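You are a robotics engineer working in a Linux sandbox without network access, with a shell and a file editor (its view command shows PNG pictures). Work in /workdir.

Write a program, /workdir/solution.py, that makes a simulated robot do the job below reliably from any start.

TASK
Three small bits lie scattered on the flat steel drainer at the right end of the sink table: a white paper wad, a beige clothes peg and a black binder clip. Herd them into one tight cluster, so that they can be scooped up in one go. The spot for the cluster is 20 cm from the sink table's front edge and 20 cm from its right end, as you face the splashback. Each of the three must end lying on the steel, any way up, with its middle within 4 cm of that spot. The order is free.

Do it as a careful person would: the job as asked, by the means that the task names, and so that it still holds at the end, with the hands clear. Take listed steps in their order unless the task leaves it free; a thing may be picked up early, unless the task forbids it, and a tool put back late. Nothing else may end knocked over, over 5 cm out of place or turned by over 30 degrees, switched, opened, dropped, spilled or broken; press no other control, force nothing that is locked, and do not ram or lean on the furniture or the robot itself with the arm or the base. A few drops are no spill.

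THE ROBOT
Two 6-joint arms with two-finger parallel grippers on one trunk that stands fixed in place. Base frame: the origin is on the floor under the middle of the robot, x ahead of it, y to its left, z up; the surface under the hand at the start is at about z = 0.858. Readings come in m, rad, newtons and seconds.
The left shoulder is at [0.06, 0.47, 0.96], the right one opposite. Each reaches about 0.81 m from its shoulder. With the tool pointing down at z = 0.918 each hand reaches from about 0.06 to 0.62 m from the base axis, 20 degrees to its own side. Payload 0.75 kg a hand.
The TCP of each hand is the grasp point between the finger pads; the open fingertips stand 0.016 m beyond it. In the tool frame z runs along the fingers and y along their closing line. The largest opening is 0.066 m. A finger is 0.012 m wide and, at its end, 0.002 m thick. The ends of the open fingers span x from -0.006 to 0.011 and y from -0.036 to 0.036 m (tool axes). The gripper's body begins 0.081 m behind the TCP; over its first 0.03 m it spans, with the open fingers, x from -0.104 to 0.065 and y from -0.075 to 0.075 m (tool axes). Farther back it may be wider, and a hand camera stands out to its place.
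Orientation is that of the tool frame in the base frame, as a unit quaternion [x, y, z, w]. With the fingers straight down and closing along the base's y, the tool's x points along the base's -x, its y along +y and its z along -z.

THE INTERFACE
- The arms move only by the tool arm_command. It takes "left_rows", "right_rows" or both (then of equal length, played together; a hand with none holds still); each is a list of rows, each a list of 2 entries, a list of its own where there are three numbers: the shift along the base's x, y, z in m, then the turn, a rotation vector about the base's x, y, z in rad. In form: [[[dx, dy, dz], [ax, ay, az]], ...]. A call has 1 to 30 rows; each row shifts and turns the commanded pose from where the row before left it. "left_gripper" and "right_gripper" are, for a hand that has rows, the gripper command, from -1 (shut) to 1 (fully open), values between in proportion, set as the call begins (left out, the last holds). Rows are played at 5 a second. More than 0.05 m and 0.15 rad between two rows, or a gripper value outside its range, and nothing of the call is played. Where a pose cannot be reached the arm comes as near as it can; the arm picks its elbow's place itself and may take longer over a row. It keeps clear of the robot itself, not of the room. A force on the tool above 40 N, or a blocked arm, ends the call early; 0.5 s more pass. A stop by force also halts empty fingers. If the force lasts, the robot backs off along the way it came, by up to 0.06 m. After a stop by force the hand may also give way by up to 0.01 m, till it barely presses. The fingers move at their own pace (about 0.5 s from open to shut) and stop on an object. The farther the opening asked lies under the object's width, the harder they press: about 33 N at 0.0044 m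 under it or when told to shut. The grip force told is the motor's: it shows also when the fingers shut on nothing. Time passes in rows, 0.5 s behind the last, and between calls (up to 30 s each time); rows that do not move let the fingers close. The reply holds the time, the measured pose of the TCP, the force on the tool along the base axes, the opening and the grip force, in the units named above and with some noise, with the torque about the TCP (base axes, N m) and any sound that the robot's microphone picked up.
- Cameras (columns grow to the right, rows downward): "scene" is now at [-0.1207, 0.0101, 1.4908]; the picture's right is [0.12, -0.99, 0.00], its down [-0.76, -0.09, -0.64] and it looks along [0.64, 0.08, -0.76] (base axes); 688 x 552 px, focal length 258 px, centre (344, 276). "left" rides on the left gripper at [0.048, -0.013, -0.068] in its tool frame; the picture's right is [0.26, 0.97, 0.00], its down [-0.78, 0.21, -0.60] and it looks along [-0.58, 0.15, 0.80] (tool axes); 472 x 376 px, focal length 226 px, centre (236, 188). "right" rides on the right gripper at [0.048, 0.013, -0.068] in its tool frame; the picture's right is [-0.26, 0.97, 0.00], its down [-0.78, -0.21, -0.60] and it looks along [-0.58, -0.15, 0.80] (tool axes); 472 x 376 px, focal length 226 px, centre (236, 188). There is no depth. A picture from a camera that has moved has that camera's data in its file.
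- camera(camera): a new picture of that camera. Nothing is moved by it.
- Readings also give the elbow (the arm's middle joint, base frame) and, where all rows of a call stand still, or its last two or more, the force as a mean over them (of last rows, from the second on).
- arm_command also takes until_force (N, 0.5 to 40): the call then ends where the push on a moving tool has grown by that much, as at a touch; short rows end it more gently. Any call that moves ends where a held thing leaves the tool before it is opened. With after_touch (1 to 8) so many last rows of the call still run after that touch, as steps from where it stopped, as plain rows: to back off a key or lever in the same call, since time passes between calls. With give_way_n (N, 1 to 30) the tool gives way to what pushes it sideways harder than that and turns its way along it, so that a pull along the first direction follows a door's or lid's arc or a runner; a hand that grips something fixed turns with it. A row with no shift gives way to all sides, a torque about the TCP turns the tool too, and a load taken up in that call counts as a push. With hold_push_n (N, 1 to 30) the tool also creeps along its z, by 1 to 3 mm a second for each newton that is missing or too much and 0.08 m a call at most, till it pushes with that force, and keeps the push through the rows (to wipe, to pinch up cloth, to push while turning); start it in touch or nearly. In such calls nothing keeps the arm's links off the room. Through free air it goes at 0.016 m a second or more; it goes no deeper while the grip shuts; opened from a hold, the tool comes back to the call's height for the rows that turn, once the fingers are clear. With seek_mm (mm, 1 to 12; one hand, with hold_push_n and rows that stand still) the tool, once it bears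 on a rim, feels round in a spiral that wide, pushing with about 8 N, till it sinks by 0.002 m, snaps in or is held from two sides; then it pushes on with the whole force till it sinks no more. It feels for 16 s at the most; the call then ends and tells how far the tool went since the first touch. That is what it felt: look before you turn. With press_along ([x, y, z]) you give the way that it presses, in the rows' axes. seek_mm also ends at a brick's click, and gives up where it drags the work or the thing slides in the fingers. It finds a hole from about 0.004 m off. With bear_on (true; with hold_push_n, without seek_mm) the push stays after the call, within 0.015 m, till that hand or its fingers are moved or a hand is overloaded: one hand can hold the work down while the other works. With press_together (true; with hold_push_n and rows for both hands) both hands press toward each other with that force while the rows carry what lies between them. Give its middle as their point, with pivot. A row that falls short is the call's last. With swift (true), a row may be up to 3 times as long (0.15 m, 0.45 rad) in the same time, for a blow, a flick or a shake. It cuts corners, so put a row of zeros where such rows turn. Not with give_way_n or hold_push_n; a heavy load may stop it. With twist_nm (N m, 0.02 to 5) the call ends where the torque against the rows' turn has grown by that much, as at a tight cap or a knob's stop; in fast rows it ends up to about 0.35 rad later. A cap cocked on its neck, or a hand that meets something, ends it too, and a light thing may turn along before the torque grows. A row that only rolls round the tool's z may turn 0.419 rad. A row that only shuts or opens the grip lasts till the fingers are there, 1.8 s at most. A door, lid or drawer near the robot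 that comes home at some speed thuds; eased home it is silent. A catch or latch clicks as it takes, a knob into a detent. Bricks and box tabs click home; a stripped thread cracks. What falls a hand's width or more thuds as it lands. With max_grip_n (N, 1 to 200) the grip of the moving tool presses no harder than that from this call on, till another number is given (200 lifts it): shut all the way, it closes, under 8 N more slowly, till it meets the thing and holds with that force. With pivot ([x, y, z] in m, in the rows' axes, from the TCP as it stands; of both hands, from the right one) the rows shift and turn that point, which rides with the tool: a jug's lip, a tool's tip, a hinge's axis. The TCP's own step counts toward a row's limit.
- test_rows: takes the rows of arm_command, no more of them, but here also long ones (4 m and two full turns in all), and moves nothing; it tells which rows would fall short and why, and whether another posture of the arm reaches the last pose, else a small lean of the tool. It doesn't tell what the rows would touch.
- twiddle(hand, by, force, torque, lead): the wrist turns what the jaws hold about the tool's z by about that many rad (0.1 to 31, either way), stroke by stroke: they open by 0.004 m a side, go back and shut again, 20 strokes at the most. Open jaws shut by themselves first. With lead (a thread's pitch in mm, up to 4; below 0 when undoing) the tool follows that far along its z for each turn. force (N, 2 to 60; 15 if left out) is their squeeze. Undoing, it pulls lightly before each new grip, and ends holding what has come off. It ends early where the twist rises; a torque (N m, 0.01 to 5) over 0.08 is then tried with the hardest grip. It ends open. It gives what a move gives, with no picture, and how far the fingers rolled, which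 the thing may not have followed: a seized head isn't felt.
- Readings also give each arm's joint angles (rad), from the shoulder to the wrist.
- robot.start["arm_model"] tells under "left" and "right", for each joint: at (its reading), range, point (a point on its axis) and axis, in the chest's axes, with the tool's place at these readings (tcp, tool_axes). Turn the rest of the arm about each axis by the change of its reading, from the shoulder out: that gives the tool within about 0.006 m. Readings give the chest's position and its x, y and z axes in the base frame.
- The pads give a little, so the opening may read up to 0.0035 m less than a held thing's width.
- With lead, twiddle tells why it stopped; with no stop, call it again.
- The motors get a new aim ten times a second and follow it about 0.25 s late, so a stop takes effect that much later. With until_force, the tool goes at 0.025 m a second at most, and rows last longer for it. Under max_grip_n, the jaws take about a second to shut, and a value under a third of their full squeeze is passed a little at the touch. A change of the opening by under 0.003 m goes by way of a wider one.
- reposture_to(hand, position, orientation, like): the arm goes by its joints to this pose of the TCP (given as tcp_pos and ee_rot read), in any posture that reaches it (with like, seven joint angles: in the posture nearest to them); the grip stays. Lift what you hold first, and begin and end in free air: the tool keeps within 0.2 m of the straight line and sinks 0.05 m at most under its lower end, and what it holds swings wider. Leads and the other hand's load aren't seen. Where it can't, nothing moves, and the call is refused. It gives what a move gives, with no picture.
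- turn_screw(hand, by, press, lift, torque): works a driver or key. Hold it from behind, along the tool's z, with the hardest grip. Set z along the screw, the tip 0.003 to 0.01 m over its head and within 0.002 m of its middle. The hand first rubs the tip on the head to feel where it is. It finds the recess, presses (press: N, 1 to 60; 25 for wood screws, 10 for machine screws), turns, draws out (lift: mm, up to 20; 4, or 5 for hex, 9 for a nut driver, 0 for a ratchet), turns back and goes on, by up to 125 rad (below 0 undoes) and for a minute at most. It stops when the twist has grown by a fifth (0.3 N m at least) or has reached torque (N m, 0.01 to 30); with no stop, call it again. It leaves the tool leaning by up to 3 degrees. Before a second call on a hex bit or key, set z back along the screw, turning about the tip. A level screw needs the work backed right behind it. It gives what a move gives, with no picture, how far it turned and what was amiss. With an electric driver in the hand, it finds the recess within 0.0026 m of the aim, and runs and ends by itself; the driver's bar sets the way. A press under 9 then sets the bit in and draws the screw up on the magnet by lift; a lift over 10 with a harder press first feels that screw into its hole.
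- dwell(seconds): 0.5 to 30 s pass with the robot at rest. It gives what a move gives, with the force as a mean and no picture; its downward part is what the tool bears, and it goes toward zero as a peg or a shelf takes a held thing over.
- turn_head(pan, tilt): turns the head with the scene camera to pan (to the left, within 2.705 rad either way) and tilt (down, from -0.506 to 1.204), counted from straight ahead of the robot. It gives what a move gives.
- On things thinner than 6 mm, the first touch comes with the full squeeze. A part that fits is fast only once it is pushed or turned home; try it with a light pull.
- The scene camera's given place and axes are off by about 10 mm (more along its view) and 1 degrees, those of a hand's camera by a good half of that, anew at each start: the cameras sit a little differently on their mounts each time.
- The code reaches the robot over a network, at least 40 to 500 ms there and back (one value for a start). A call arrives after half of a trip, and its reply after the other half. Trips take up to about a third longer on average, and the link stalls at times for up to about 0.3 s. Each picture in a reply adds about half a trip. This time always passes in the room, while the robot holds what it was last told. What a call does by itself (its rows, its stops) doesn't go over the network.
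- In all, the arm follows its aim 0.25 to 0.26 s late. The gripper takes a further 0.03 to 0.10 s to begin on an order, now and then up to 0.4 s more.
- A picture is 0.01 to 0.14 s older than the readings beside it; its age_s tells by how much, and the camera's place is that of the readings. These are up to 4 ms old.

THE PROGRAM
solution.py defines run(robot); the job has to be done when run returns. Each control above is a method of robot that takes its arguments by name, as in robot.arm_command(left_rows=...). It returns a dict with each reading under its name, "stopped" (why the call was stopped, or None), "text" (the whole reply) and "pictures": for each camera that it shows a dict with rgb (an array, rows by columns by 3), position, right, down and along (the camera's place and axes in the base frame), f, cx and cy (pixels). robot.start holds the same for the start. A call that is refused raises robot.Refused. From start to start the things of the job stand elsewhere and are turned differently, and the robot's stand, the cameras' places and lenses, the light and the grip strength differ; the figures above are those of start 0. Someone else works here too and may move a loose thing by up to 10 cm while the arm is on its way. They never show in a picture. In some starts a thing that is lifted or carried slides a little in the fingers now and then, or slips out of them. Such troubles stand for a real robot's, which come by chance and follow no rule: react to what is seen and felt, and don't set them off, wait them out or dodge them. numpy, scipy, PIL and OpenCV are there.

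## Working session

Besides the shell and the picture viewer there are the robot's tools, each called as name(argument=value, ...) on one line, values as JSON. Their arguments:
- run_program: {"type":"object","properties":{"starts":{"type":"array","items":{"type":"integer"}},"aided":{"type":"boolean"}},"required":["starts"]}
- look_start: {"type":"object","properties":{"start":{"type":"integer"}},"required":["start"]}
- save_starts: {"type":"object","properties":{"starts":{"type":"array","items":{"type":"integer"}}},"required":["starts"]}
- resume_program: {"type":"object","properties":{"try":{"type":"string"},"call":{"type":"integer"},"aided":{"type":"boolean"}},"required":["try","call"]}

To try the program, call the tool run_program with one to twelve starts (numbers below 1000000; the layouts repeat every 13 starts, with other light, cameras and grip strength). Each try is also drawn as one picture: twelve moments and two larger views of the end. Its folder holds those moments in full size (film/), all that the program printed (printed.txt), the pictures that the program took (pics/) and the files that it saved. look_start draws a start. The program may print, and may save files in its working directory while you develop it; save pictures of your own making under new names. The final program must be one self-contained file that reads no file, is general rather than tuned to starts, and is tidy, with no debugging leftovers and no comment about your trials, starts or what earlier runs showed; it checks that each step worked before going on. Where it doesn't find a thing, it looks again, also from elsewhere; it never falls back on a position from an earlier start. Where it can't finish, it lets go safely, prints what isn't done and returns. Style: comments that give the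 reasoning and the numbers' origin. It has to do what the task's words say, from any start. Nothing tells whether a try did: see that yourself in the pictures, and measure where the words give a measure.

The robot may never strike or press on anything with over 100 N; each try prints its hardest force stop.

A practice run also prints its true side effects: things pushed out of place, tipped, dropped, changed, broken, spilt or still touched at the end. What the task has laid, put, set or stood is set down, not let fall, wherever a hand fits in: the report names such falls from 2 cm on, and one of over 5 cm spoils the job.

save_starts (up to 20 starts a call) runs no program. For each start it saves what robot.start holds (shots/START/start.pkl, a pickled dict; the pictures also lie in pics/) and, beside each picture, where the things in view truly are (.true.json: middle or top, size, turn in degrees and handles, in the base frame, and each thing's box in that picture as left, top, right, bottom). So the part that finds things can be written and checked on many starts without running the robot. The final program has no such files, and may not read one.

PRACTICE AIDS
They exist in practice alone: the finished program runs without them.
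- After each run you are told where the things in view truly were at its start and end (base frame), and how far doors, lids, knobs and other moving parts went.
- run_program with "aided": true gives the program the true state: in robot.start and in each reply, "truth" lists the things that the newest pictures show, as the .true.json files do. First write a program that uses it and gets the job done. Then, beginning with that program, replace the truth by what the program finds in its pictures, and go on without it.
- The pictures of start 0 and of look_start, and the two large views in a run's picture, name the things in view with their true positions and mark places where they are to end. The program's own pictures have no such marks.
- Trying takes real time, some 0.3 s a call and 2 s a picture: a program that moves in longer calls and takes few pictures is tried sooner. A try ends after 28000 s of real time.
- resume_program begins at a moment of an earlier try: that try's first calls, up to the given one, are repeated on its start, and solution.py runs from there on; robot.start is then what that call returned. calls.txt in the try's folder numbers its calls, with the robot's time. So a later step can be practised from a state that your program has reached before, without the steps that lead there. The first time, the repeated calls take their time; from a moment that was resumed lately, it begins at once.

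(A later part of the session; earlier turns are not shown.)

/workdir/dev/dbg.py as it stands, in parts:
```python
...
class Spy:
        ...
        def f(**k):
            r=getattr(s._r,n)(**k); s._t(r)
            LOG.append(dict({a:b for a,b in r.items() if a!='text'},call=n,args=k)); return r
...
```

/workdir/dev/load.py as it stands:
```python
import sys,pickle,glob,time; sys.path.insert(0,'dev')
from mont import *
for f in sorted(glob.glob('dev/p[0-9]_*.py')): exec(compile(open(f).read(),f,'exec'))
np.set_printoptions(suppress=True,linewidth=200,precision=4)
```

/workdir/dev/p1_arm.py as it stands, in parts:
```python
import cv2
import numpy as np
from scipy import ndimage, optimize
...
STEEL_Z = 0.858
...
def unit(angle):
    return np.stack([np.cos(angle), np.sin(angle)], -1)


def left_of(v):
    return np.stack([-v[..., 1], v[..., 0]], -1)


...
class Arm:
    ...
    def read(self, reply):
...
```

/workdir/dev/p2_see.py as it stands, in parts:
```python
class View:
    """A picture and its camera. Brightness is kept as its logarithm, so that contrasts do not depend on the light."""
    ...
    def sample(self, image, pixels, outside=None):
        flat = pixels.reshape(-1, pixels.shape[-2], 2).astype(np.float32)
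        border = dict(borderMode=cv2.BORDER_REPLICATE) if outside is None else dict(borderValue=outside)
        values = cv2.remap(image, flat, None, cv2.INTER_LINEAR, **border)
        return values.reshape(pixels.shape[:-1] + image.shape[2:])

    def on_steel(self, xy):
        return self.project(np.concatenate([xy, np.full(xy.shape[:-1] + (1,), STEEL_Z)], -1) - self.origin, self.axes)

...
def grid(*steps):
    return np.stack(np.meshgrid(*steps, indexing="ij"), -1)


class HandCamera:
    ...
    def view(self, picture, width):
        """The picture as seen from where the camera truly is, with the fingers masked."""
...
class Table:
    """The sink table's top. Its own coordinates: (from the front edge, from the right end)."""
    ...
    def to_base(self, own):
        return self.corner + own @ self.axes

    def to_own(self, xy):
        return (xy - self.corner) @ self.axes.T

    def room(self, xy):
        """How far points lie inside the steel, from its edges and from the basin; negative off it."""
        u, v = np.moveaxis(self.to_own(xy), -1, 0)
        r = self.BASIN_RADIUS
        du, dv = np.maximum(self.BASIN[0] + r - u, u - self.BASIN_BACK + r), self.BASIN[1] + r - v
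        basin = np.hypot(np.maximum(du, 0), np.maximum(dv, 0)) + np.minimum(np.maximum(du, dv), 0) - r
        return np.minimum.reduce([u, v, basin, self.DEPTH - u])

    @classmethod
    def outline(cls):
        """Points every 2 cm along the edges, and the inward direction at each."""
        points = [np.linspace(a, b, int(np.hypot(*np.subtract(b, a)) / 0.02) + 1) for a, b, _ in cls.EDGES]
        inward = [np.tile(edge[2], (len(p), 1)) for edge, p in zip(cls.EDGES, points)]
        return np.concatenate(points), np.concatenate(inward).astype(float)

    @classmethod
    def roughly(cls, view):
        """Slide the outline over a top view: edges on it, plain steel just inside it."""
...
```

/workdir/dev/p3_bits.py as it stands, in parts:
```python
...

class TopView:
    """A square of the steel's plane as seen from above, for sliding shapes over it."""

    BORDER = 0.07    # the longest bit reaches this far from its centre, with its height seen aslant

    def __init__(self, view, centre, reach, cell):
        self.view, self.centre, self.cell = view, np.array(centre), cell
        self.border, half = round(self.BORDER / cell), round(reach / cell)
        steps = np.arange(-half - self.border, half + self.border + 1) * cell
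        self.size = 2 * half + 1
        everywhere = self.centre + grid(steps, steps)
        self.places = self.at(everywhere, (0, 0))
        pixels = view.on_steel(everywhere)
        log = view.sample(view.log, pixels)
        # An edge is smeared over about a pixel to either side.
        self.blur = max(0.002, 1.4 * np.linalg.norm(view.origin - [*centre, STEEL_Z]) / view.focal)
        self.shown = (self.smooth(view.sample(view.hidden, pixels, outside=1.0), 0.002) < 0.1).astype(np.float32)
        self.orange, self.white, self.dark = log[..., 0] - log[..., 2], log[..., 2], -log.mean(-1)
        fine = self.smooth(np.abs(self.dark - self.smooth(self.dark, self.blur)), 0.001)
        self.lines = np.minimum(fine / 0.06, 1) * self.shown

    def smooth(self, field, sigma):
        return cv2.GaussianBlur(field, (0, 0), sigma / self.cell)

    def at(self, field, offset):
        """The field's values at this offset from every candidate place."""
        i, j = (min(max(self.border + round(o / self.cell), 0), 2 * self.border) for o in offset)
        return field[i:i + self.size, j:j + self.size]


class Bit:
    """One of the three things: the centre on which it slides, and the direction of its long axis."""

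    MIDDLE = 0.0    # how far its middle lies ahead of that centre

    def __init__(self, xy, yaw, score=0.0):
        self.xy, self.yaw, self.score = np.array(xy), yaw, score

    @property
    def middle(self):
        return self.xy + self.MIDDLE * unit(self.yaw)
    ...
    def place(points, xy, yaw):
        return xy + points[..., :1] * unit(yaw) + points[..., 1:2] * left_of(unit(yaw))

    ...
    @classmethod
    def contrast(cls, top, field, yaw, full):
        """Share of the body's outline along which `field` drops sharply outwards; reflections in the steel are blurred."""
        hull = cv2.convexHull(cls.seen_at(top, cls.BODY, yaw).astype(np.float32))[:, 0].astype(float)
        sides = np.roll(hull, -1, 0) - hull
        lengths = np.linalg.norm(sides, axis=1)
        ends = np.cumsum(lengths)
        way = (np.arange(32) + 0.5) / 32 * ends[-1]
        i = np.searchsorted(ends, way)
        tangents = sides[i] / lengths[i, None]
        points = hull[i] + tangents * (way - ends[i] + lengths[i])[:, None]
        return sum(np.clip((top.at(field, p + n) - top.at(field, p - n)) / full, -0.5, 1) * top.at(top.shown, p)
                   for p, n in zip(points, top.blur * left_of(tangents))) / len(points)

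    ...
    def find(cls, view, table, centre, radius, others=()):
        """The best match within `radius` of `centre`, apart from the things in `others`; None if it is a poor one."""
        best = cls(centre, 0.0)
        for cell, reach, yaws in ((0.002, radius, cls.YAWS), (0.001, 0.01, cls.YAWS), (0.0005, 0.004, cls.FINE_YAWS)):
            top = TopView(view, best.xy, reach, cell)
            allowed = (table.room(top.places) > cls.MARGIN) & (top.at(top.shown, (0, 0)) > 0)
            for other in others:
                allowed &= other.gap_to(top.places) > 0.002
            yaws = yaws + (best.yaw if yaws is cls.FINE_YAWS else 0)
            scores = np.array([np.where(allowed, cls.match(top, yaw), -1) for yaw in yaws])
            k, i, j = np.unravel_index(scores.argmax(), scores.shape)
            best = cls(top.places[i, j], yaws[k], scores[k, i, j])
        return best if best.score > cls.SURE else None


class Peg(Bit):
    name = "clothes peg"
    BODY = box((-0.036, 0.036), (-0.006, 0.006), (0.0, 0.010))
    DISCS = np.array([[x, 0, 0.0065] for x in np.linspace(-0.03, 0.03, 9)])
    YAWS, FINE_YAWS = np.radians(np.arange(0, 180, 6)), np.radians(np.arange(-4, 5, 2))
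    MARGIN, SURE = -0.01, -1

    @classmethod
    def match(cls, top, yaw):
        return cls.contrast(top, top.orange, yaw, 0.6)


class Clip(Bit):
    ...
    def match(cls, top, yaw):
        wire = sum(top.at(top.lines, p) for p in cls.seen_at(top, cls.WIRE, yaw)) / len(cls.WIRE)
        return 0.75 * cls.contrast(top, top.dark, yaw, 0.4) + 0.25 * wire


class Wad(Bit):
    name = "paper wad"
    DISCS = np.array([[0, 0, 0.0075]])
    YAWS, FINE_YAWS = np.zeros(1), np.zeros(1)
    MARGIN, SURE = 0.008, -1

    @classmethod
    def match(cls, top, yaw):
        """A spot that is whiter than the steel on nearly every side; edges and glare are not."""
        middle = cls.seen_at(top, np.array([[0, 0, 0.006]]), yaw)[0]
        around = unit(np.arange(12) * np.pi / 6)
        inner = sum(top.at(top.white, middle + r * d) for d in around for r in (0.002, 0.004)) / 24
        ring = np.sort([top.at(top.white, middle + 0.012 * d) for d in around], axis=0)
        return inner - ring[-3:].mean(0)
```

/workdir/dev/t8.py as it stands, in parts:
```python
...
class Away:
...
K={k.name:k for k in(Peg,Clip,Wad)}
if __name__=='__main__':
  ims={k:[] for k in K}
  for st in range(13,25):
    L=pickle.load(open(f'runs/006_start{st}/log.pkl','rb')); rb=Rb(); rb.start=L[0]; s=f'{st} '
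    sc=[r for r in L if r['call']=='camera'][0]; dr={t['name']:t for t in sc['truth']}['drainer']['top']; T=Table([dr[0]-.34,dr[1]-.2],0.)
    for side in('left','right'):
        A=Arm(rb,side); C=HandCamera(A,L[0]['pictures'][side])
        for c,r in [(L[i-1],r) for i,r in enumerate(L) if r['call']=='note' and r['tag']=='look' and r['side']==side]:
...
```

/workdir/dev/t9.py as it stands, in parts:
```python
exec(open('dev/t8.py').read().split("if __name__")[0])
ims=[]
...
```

View /workdir/pics/v.png

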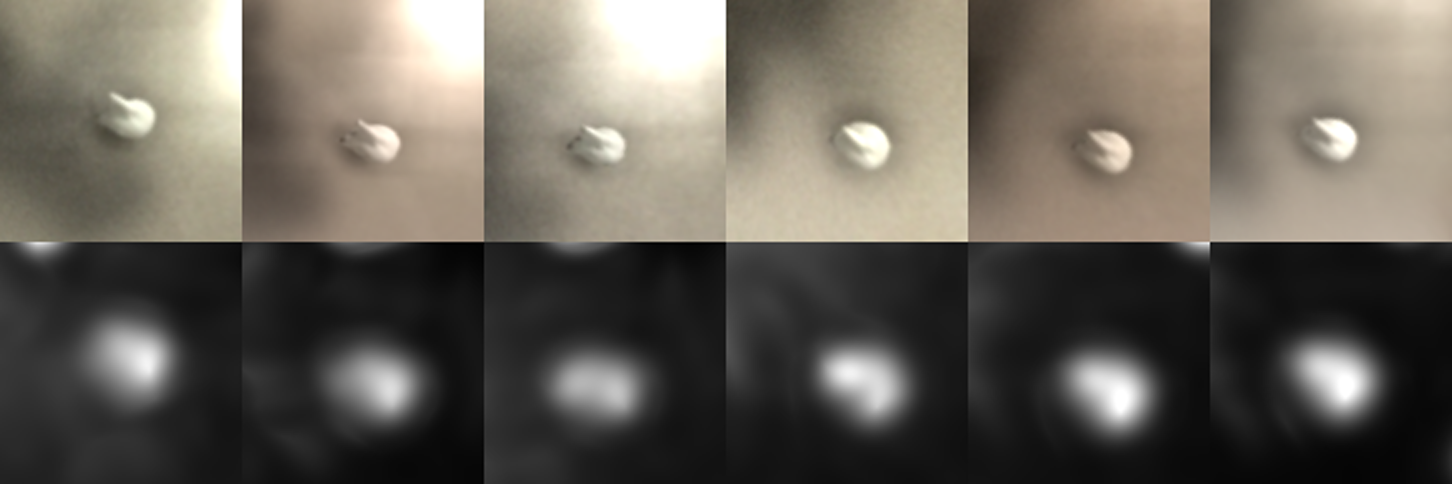

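```bash
cd /workdir; python - <<'E'
s=open('dev/p3_bits.py').read()
s=s.replace('''        self.orange, self.white, self.dark = log[..., 0] - log[..., 2], log[..., 2], -log.mean(-1)
        fine = self.smooth(np.abs(self.dark - self.smooth(self.dark, self.blur)), 0.001)
        self.lines = np.minimum(fine / 0.06, 1) * self.shown
''','''        self.orange, self.blue, self.grey = log[..., 0] - log[..., 2], log[..., 2], log.mean(-1)

    @cached_property
    def dark(self):
        """Darker than the surroundings. This leaves out the steel's reflections, which are all blurred."""
        return self.smooth(self.grey, 2 * self.blur) - self.grey

    @cached_property
    def white(self):
        """Brighter than the surroundings, in the colour that the peg lacks."""
        return self.blue - self.smooth(self.blue, 0.008)

    @cached_property
    def lines(self):
        """1 on thin lines, bright or dark, and 0 on plain steel."""
        fine = self.smooth(np.abs(self.grey - self.smooth(self.grey, self.blur)), 0.001)
        return np.minimum(fine / 0.06, 1) * self.shown

    @cached_property
    def crumpled(self):
        """1 where the brightness changes sharply (7 % a millimetre) in every direction, 0 along a mere edge."""
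        du, dv = np.gradient(self.grey, self.cell)
        uu, uv, vv = (self.smooth(product, 0.0035) for product in (du * du, du * dv, dv * dv))
        return np.sqrt(np.clip(((uu + vv) / 2 - np.hypot((uu - vv) / 2, uv)) / 70 ** 2, 0, 1))
''')
s=s.replace("drops sharply outwards; reflections in the steel are blurred.","drops outwards by `full`.")
s=s.replace("cls.contrast(top, top.dark, yaw, 0.4)","cls.contrast(top, top.dark, yaw, 0.25)")
s=s.replace("return inner - ring[-3:].mean(0)","return inner - ring[-3:].mean(0) + 0.25 * top.at(top.crumpled, middle)")
open('dev/p3_bits.py','w').write(s)
s=open('dev/p1_arm.py').read()
s=s.replace("import cv2\n","from functools import cached_property\n\nimport cv2\n")
open('dev/p1_arm.py','w').write(s)
E
cat > dev/t3.py <<'E'
exec(open('dev/t8.py').read().split("if __name__")[0])
E={}
for st in range(13,25):
    L=pickle.load(open(f'runs/006_start{st}/log.pkl','rb'))
    for r in [r for r in L if r['call']=='camera' and 'scene' in r['pictures']]:
        v=View(r['pictures']['scene']); tr={t['name']:t for t in r['truth']}
        dr=tr['drainer']['top']; T=Table.find(v); tr.setdefault('paper wad',dict(centre=[dr[0]-.283,dr[1]-.022],yaw=0))
        t0=time.time(); found=[]; s=f'{st} '
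        for K in (Peg,Clip,Wad):
            b=K.find(v,T,T.to_base(np.array([.3,.28])),.3,found); f=K.find(v,T,T.to_base(np.array([.3,.28])),.3,found+[Away(b,.02)]); found.append(b)
            e=(T.to_own(b.middle)-(np.array(tr[K.name]['centre'][:2])-[dr[0]-.34,dr[1]-.2]))*1000; E.setdefault(K.name,[]).append(e)
            dy=np.degrees(b.yaw-T.yaw)-tr[K.name]['yaw']-(90 if K is Clip else 0); m=180 if K is Peg else 360
            s+=f'{K.__name__} {e.round(0)} {(dy+m/2)%m-m/2:4.0f} s={b.score:.2f}/{f.score:.2f} {T.to_own(f.xy).round(2)}| '
        print(s,'%.1fs'%(time.time()-t0))
for k,e in E.items(): print(k,np.median(e,0),np.std(e,0))
E
python dev/t8.py; python dev/t3.py
```

```text
13 Clip [24. 92.] -122 s=0.54/0.43 | Peg [-3. -4.]   -2 s=0.65/0.12 | Wad [-3.  1.]    0 s=0.76/0.23 | 
14 Clip [-1. 11.]    1 s=0.79/0.23 | Peg [0. 6.]    2 s=0.54/0.12 | Wad [-1.  0.]    0 s=0.62/0.25 | 
15 Clip [-5.  7.]    6 s=0.79/0.40 | Peg [-2.  4.]    3 s=0.58/0.11 | Wad [ 3. -0.]    0 s=0.50/0.35 | 
16 Clip [-4. -5.]    3 s=0.71/0.46 | Peg [ 1. -2.]    2 s=0.49/0.12 | Wad [-1.  7.]    0 s=0.80/0.18 | 
17 Clip [12. 26.]  137 s=0.54/0.24 | Peg [-1.  7.]   -1 s=0.49/0.14 | Wad [0. 5.]    0 s=0.87/0.18 | 
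18 Clip [-2. -4.]   -5 s=0.73/0.45 | Peg [ 4. -2.]   -2 s=0.48/0.12 | Wad [2. 3.]    0 s=0.64/0.20 | 
19 Clip [-3.  2.]    0 s=0.85/0.32 | Peg [-1.  3.]    2 s=0.53/0.16 | Wad [ 2. -1.]    0 s=0.76/0.21 | 
20 Clip [44. 47.]  -11 s=0.61/0.66 | Peg [-0.  0.]    0 s=0.47/0.12 | Wad [-42. -22.]    0 s=0.42/0.40 | 
21 Clip [-2. -2.]   -1 s=0.82/0.45 | Peg [ 2. -3.]    0 s=0.51/0.09 | Wad [ 1. -3.]    0 s=0.65/0.76 | 
22 Clip [ 4. -2.]    4 s=0.74/0.30 | Peg [-0. -3.]    2 s=0.57/0.15 | 
23 Clip [-0.  5.]   -1 s=0.86/0.45 | Peg [0. 3.]    0 s=0.61/0.17 | Wad [-5.  8.]    0 s=0.73/0.20 | 
24 Clip [4. 7.]    1 s=0.53/0.27 | Peg [4. 6.]    3 s=0.57/0.12 | Wad [3. 2.]    0 s=0.65/0.21 | 
13 Peg [-1.  1.]    0 s=0.38/0.32 [0.58 0.54]| Clip [-1.  1.]   -1 s=0.96/0.57 [0.15 0.42]| Wad [2. 5.]    0 s=0.50/0.25 [0.03 0.41]|  1.0s
13 Peg [-1.  1.]    2 s=0.40/0.32 [0.58 0.55]| Clip [-2.  1.]    4 s=0.84/0.56 [0.15 0.42]| Wad [2. 5.]    0 s=0.51/0.21 [0.06 0.36]|  1.0s
14 Peg [-1.  0.]    0 s=0.37/0.31 [0.59 0.55]| Clip [-2. -0.]    1 s=0.86/0.64 [0.15 0.42]| Wad [0. 3.]    0 s=0.44/0.16 [0.12 0.27]|  1.0s
14 Peg [-2.  0.]    0 s=0.38/0.31 [0.59 0.54]| Clip [-2.  1.]    1 s=0.86/0.65 [0.15 0.42]| Wad [1. 3.]    0 s=0.42/0.16 [0.12 0.27]|  1.0s
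15 Peg [-6.  2.]   -1 s=0.45/0.28 [0.58 0.55]| Clip [-4.  0.]    3 s=0.92/0.59 [0.11 0.43]| Wad [-2.  3.]  108 s=0.46/0.20 [0.01 0.32]|  1.0s
15 Peg [-5.  2.]   -1 s=0.46/0.26 [0.59 0.56]| Clip [-3. -0.]    3 s=0.94/0.58 [0.14 0.42]| Wad [-2.  3.]    0 s=0.46/0.22 [0.01 0.32]|  1.0s
16 Peg [-2.  1.]    0 s=0.54/0.38 [0.59 0.55]| Clip [-1.  0.]    0 s=0.89/0.67 [0.15 0.42]| Wad [-0.  4.]  108 s=0.54/0.30 [0.07 0.36]|  1.0s
16 Peg [-1.  2.]    0 s=0.54/0.36 [0.59 0.54]| Clip [-2.  1.]    3 s=0.87/0.67 [0.15 0.42]| Wad [-0.  4.]    0 s=0.55/0.14 [0.07 0.37]|  1.0s
17 Peg [-1. -1.]    2 s=0.45/0.41 [0.59 0.54]| Clip [33.  8.]  177 s=0.79/0.68 [0.15 0.42]| Wad [2. 4.]  107 s=0.42/0.16 [0.23 0.36]|  1.0s
17 Peg [-0. -0.]    2 s=0.45/0.39 [0.59 0.54]| Clip [ 87. 167.]  -77 s=0.71/0.76 [0.08 0.26]| Wad [1. 4.]   -1 s=0.45/0.18 [0.23 0.36]|  1.0s
18 Peg [-4.  2.]    1 s=0.47/0.35 [0.59 0.56]| Clip [-2. -1.]   -1 s=0.88/0.67 [0.16 0.42]| Wad [0. 3.]    1 s=0.44/0.19 [0.04 0.32]|  1.0s
18 Peg [-1.  0.]    0 s=0.48/0.37 [0.59 0.55]| Clip [-2. -0.]   -2 s=0.88/0.68 [0.16 0.42]| Wad [0. 3.]    0 s=0.44/0.20 [0.04 0.32]|  1.0s
19 Peg [-2.  1.]   -1 s=0.39/0.30 [0.59 0.55]| Clip [-1.  1.]   -2 s=0.84/0.61 [0.16 0.42]| Wad [ 57. 100.]    1 s=0.50/0.42 [0.06 0.18]|  0.9s
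19 Peg [-3.  1.]    1 s=0.39/0.28 [0.58 0.56]| Clip [-2.  1.]    1 s=0.85/0.63 [0.16 0.42]| Wad [1. 4.]    1 s=0.43/0.37 [0.11 0.28]|  1.0s
20 Peg [-2.  1.]    1 s=0.56/0.33 [0.59 0.55]| Clip [-20. -27.]  180 s=0.93/0.72 [0.15 0.42]| Wad [-1.  4.]  109 s=0.39/0.13 [0.12 0.35]|  1.0s
20 Peg [-2.  1.]    1 s=0.56/0.34 [0.59 0.55]| Clip [-19. -28.]  180 s=0.93/0.73 [0.29 0.42]| Wad [-0.  4.]    1 s=0.39/0.17 [0.03 0.4 ]|  1.0s
21 Peg [0. 1.]    1 s=0.35/0.31 [0.59 0.55]| Clip [-1. -0.]   -2 s=0.85/0.67 [0.15 0.42]| Wad [0. 4.]  107 s=0.49/0.09 [0.03 0.39]|  1.0s
21 Peg [1. 1.]    1 s=0.35/0.31 [0.59 0.55]| Clip [-1. -1.]   -2 s=0.82/0.67 [0.15 0.42]| Wad [0. 4.]   -1 s=0.48/0.09 [0.03 0.39]|  1.0s
22 Peg [-6.  2.]   -2 s=0.43/0.27 [0.58 0.55]| Clip [-4.  2.]    7 s=0.95/0.67 [0.07 0.53]| Wad [-3.  4.]  108 s=0.44/0.16 [0.12 0.3 ]|  1.0s
23 Peg [-5.  3.]   -3 s=0.39/0.35 [0.58 0.55]| Clip [-3.  2.]    5 s=0.85/0.67 [0.15 0.42]| Wad [1. 5.]   -1 s=0.41/0.10 [0.14 0.38]|  1.0s
23 Peg [-5.  3.]   -3 s=0.38/0.36 [0.58 0.56]| Clip [-3.  2.]    5 s=0.84/0.67 [0.15 0.42]| Wad [1. 5.]   -1 s=0.40/0.12 [0.14 0.38]|  1.0s
24 Peg [-1. -1.]    0 s=0.57/0.37 [0.59 0.54]| Clip [1. 1.]    3 s=0.89/0.75 [0.15 0.42]| Wad [-1.  3.]   -1 s=0.55/0.15 [0.08 0.24]|  0.9s
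24 Peg [ 0. -1.]    0 s=0.57/0.38 [0.59 0.56]| Clip [1. 0.]    3 s=0.88/0.75 [0.15 0.42]| Wad [-1.  2.]   -1 s=0.55/0.17 [0.1  0.26]|  1.0s
clothes peg [-1.6776  1.0361] [1.9734 1.    ]
binder clip [-1.683   0.5182] [20.2024 35.388 ]
paper wad [0.386  3.8633] [11.5866 19.6879]
```

```bash
cd /workdir; python - <<'E'
s=open('dev/p3_bits.py').read()
a=s.index('class TopView'); b=s.index('class Bit:')
s=s[:a]+'''class TopView:
    """A square of the steel's plane as seen from above, for sliding shapes over it."""

    BORDER = 0.07    # the longest bit reaches this far from its centre, with its height seen aslant

    def __init__(self, view, centre, reach, cell):
        self.view, self.centre, self.cell = view, np.array(centre), cell
        self.border, half = round(self.BORDER / cell), round(reach / cell)
        steps = np.arange(-half - self.border, half + self.border + 1) * cell
        self.size = 2 * half + 1
        everywhere = self.centre + grid(steps, steps)
        self.places = self.at(everywhere, (0, 0))
        self.pixels = view.on_steel(everywhere)
        self.shown = view.sample(cv2.dilate(view.hidden, np.ones((9, 9))), self.pixels, outside=1.0) < 0.5
        self.grain = np.linalg.norm(view.origin - [*centre, STEEL_Z]) / view.focal    # a pixel's size on the steel

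    def look_up(self, image, blur):
        return self.view.sample(cv2.GaussianBlur(image, (0, 0), blur / self.grain), self.pixels)

    def steps(self, image, floor):
        """The sharp edges of an image, as vectors up each step and as long as it is high.

        Slopes under `floor` a pixel are left out, and with them the steel's reflections, which are all blurred."""
        slope = np.stack(np.gradient(image)[::-1], -1)
        slope *= np.maximum(1 - floor / (np.linalg.norm(slope, axis=-1, keepdims=True) + 1e-6), 0)
        slack = 0.0015    # a bit's outline is known no better than this
        slope = self.look_up(slope, slack) * self.shown[..., None]
        along = np.stack([(slope * way).sum(-1) for way in np.gradient(self.pixels, self.cell, axis=(0, 1))], -1)
        return (along * np.sqrt(2 * np.pi) * np.hypot(slack, self.grain)).astype(np.float32)

    @cached_property
    def light_steps(self):
        return self.steps(self.view.log.mean(-1), 0.025)

    @cached_property
    def orange_steps(self):
        return self.steps(self.view.log[..., 0] - self.view.log[..., 2], 0.005)

    @cached_property
    def white(self):
        """Brighter than the surroundings, in the colour that the peg lacks."""
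        return self.look_up(self.view.log[..., 2], 0.0005) - self.look_up(self.view.log[..., 2], 0.008)

    @cached_property
    def lines(self):
        """1 on thin lines, bright or dark, and 0 on plain steel."""
        grey = self.view.log.mean(-1)
        fine = np.abs(grey - cv2.GaussianBlur(grey, (0, 0), 2.0))
        return np.minimum(self.look_up(fine, 0.0012) / 0.06, 1) * self.shown

    def at(self, field, offset):
        """The field's values at this offset from every candidate place."""
        i, j = (min(max(self.border + round(o / self.cell), 0), 2 * self.border) for o in offset)
        return field[i:i + self.size, j:j + self.size]


'''+s[b:]
s=s.replace('''    def contrast(cls, top, field, yaw, full):
        """Share of the body's outline along which `field` drops outwards by `full`."""''','''    def outlined(cls, top, steps, yaw, height):
        """Share of the body's outline along which there is a step of this height inwards."""''')
s=s.replace('''        return sum(np.clip((top.at(field, p + n) - top.at(field, p - n)) / full, -0.5, 1) * top.at(top.shown, p)
                   for p, n in zip(points, top.blur * left_of(tangents))) / len(points)''','''        inward = (left_of(tangents) / height).astype(np.float32)
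        return np.mean([np.tanh(top.at(steps, p) @ n) for p, n in zip(points, inward)], axis=0)''')
s=s.replace("(top.at(top.shown, (0, 0)) > 0)","top.at(top.shown, (0, 0))")
s=s.replace("cls.contrast(top, top.orange, yaw, 0.6)","cls.outlined(top, top.orange_steps, yaw, 0.3)")
s=s.replace("cls.contrast(top, top.dark, yaw, 0.25)","cls.outlined(top, top.light_steps, yaw, -0.3)")
s=s.replace("return inner - ring[-3:].mean(0) + 0.25 * top.at(top.crumpled, middle)","return inner - ring[-3:].mean(0) + 0.3 * cls.outlined(top, top.light_steps, yaw, 0.1)")
s=s.replace('''    DISCS = np.array([[0, 0, 0.0075]])''','''    BODY = np.array([[*0.0055 * unit(k * np.pi / 6), z] for k in range(12) for z in (0.004, 0.007)])
    DISCS = np.array([[0, 0, 0.0075]])''')
s=s.replace("MARGIN, SURE = -0.01, -1","MARGIN, SURE = 0.0, -1")
s=s.replace("allowed = (table.room(top.places) > cls.MARGIN)","allowed = table.may_hold(top.places, cls.MARGIN)")
open('dev/p3_bits.py','w').write(s)
s=open('dev/p2_see.py').read()
s=s.replace('''    @classmethod
    def outline(cls):''','''    def may_hold(self, xy, margin):
        """On the drainer, or on the strip that leads from it along the front of the basin."""
        u, v = np.moveaxis(self.to_own(xy), -1, 0)
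        return (self.room(xy) > margin) & ((v < self.BASIN[1] + 0.02) | (u < self.BASIN[0] + self.BASIN_RADIUS))

    @classmethod
    def outline(cls):''')
open('dev/p2_see.py','w').write(s)
E
python dev/t8.py; python dev/t3.py | awk 'NR%2==1 || NR>20'
```

```text
13 Clip [14. 82.]  -62 s=0.50/0.33 | Peg [-2. -5.]   -2 s=0.75/0.15 | Wad [-3.  1.]    0 s=0.80/0.11 | 
14 Clip [-1. 10.]    1 s=0.71/0.18 | Peg [0. 6.]    2 s=0.66/0.11 | Wad [-1.  0.]    0 s=0.64/0.05 | 
15 Clip [-5.  8.]    6 s=0.81/0.26 | Peg [-1.  3.]    3 s=0.69/0.12 | Wad [ 2. -0.]    0 s=0.51/0.19 | 
16 Clip [-3. -4.]    0 s=0.75/0.23 | Peg [ 1. -2.]    0 s=0.61/0.15 | Wad [-1.  7.]    0 s=0.84/0.10 | 
17 Clip [-3.  9.]   -2 s=0.63/0.25 | Peg [-1.  7.]   -1 s=0.60/0.14 | Wad [0. 5.]    0 s=0.91/0.09 | 
18 Clip [-1. -4.]   -2 s=0.72/0.35 | Peg [ 4. -2.]    0 s=0.60/0.13 | Wad [1. 3.]    0 s=0.68/0.08 | 
19 Clip [-3.  1.]    3 s=0.87/0.21 | Peg [-1.  3.]    2 s=0.66/0.18 | Wad [ 2. -1.]    0 s=0.80/0.10 | 
20 Clip [1. 6.]    3 s=0.69/0.28 | Peg [-0. -0.]    2 s=0.60/0.13 | Wad [ 5. -3.]    0 s=0.40/0.34 | 
21 Clip [-1. -2.]    2 s=0.79/0.41 | Peg [ 1. -3.]    0 s=0.64/0.12 | Wad [ 1. -3.]    0 s=0.68/0.60 | 
22 Clip [ 4. -4.]    1 s=0.68/0.18 | Peg [-1. -3.]    4 s=0.69/0.15 | 
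23 Clip [1. 4.]   -1 s=0.79/0.39 | Peg [1. 2.]    0 s=0.71/0.15 | Wad [-5.  8.]    0 s=0.76/0.08 | 
24 Clip [4. 8.]    4 s=0.51/0.17 | Peg [3. 6.]    3 s=0.67/0.15 | Wad [3. 2.]    0 s=0.67/-0.00 | 
13 Peg [-1.  1.]    0 s=0.60/0.21 [0.   0.28]| Clip [-1.  1.]   -1 s=0.94/0.50 [0.3  0.41]| Wad [2. 5.]    0 s=0.64/0.22 [0.04 0.45]|  1.2s
14 Peg [-3.  1.]    0 s=0.60/0.20 [0.   0.14]| Clip [-2. -0.]    1 s=0.89/0.48 [0.1  0.43]| Wad [1. 3.]    0 s=0.61/0.19 [0.35 0.33]|  1.2s
15 Peg [-5.  1.]    1 s=0.68/0.19 [0.31 0.3 ]| Clip [-4.  0.]    3 s=0.95/0.54 [0.1  0.43]| Wad [-2.  3.]  108 s=0.62/0.19 [0.03 0.36]|  1.2s
16 Peg [-2.  1.]    0 s=0.72/0.28 [0.   0.08]| Clip [-2.  1.]    3 s=0.91/0.47 [0.1  0.42]| Wad [-0.  4.]  108 s=0.66/0.20 [0.26 0.33]|  1.1s
17 Peg [-1. -0.]   -0 s=0.67/0.22 [0.   0.29]| Clip [32. 10.] -176 s=0.84/0.53 [0.3  0.41]| Wad [2. 4.]  107 s=0.59/0.26 [0.22 0.4 ]|  1.1s
18 Peg [-2.  1.]    1 s=0.72/0.25 [0.   0.28]| Clip [-1.  0.]   -4 s=0.90/0.56 [0.3  0.41]| Wad [0. 3.]    1 s=0.60/0.18 [0.08 0.32]|  1.2s
19 Peg [-2.  1.]    1 s=0.61/0.21 [0.29 0.4 ]| Clip [-1.  1.]   -2 s=0.87/0.51 [0.29 0.41]| Wad [1. 4.]    1 s=0.60/0.44 [0.11 0.28]|  1.1s
20 Peg [-1.  0.]    1 s=0.75/0.26 [0.1  0.42]| Clip [-21. -27.]  177 s=0.95/0.51 [0.1  0.37]| Wad [-0.  4.]  109 s=0.56/0.19 [0.04 0.4 ]|  1.2s
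21 Peg [1. 1.]    1 s=0.56/0.17 [0.05 0.23]| Clip [-0. -1.]   -2 s=0.84/0.52 [0.3  0.41]| Wad [1. 4.]  107 s=0.64/0.17 [0.06 0.38]|  1.2s
22 Peg [-5.  3.]   -2 s=0.66/0.19 [0.22 0.24]| Clip [-3.  2.]    1 s=0.98/0.55 [0.08 0.45]| Wad [-3.  4.]  108 s=0.60/0.23 [0.28 0.27]|  1.1s
23 Peg [-4.  2.]   -1 s=0.62/0.19 [0.2  0.39]| Clip [-3.  1.]    2 s=0.85/0.51 [0.25 0.37]| Wad [1. 4.]   -1 s=0.58/0.26 [0.22 0.4 ]|  1.1s
24 Peg [-1. -0.]    0 s=0.77/0.26 [0.   0.15]| Clip [-0.  1.]    0 s=0.92/0.50 [0.25 0.33]| Wad [-1.  3.]   -1 s=0.69/0.28 [0.1  0.26]|  1.2s
24 Peg [-0. -0.]    0 s=0.77/0.26 [0.   0.13]| Clip [ 1. -1.]    0 s=0.91/0.56 [0.28 0.41]| Wad [-1.  2.]   -1 s=0.69/0.21 [0.25 0.35]|  1.1s
clothes peg [-1.5279  1.0307] [1.545  0.7312]
binder clip [-1.9024  0.4173] [9.0522 8.2875]
paper wad [0.6609 3.7013] [1.2957 0.7184]
```

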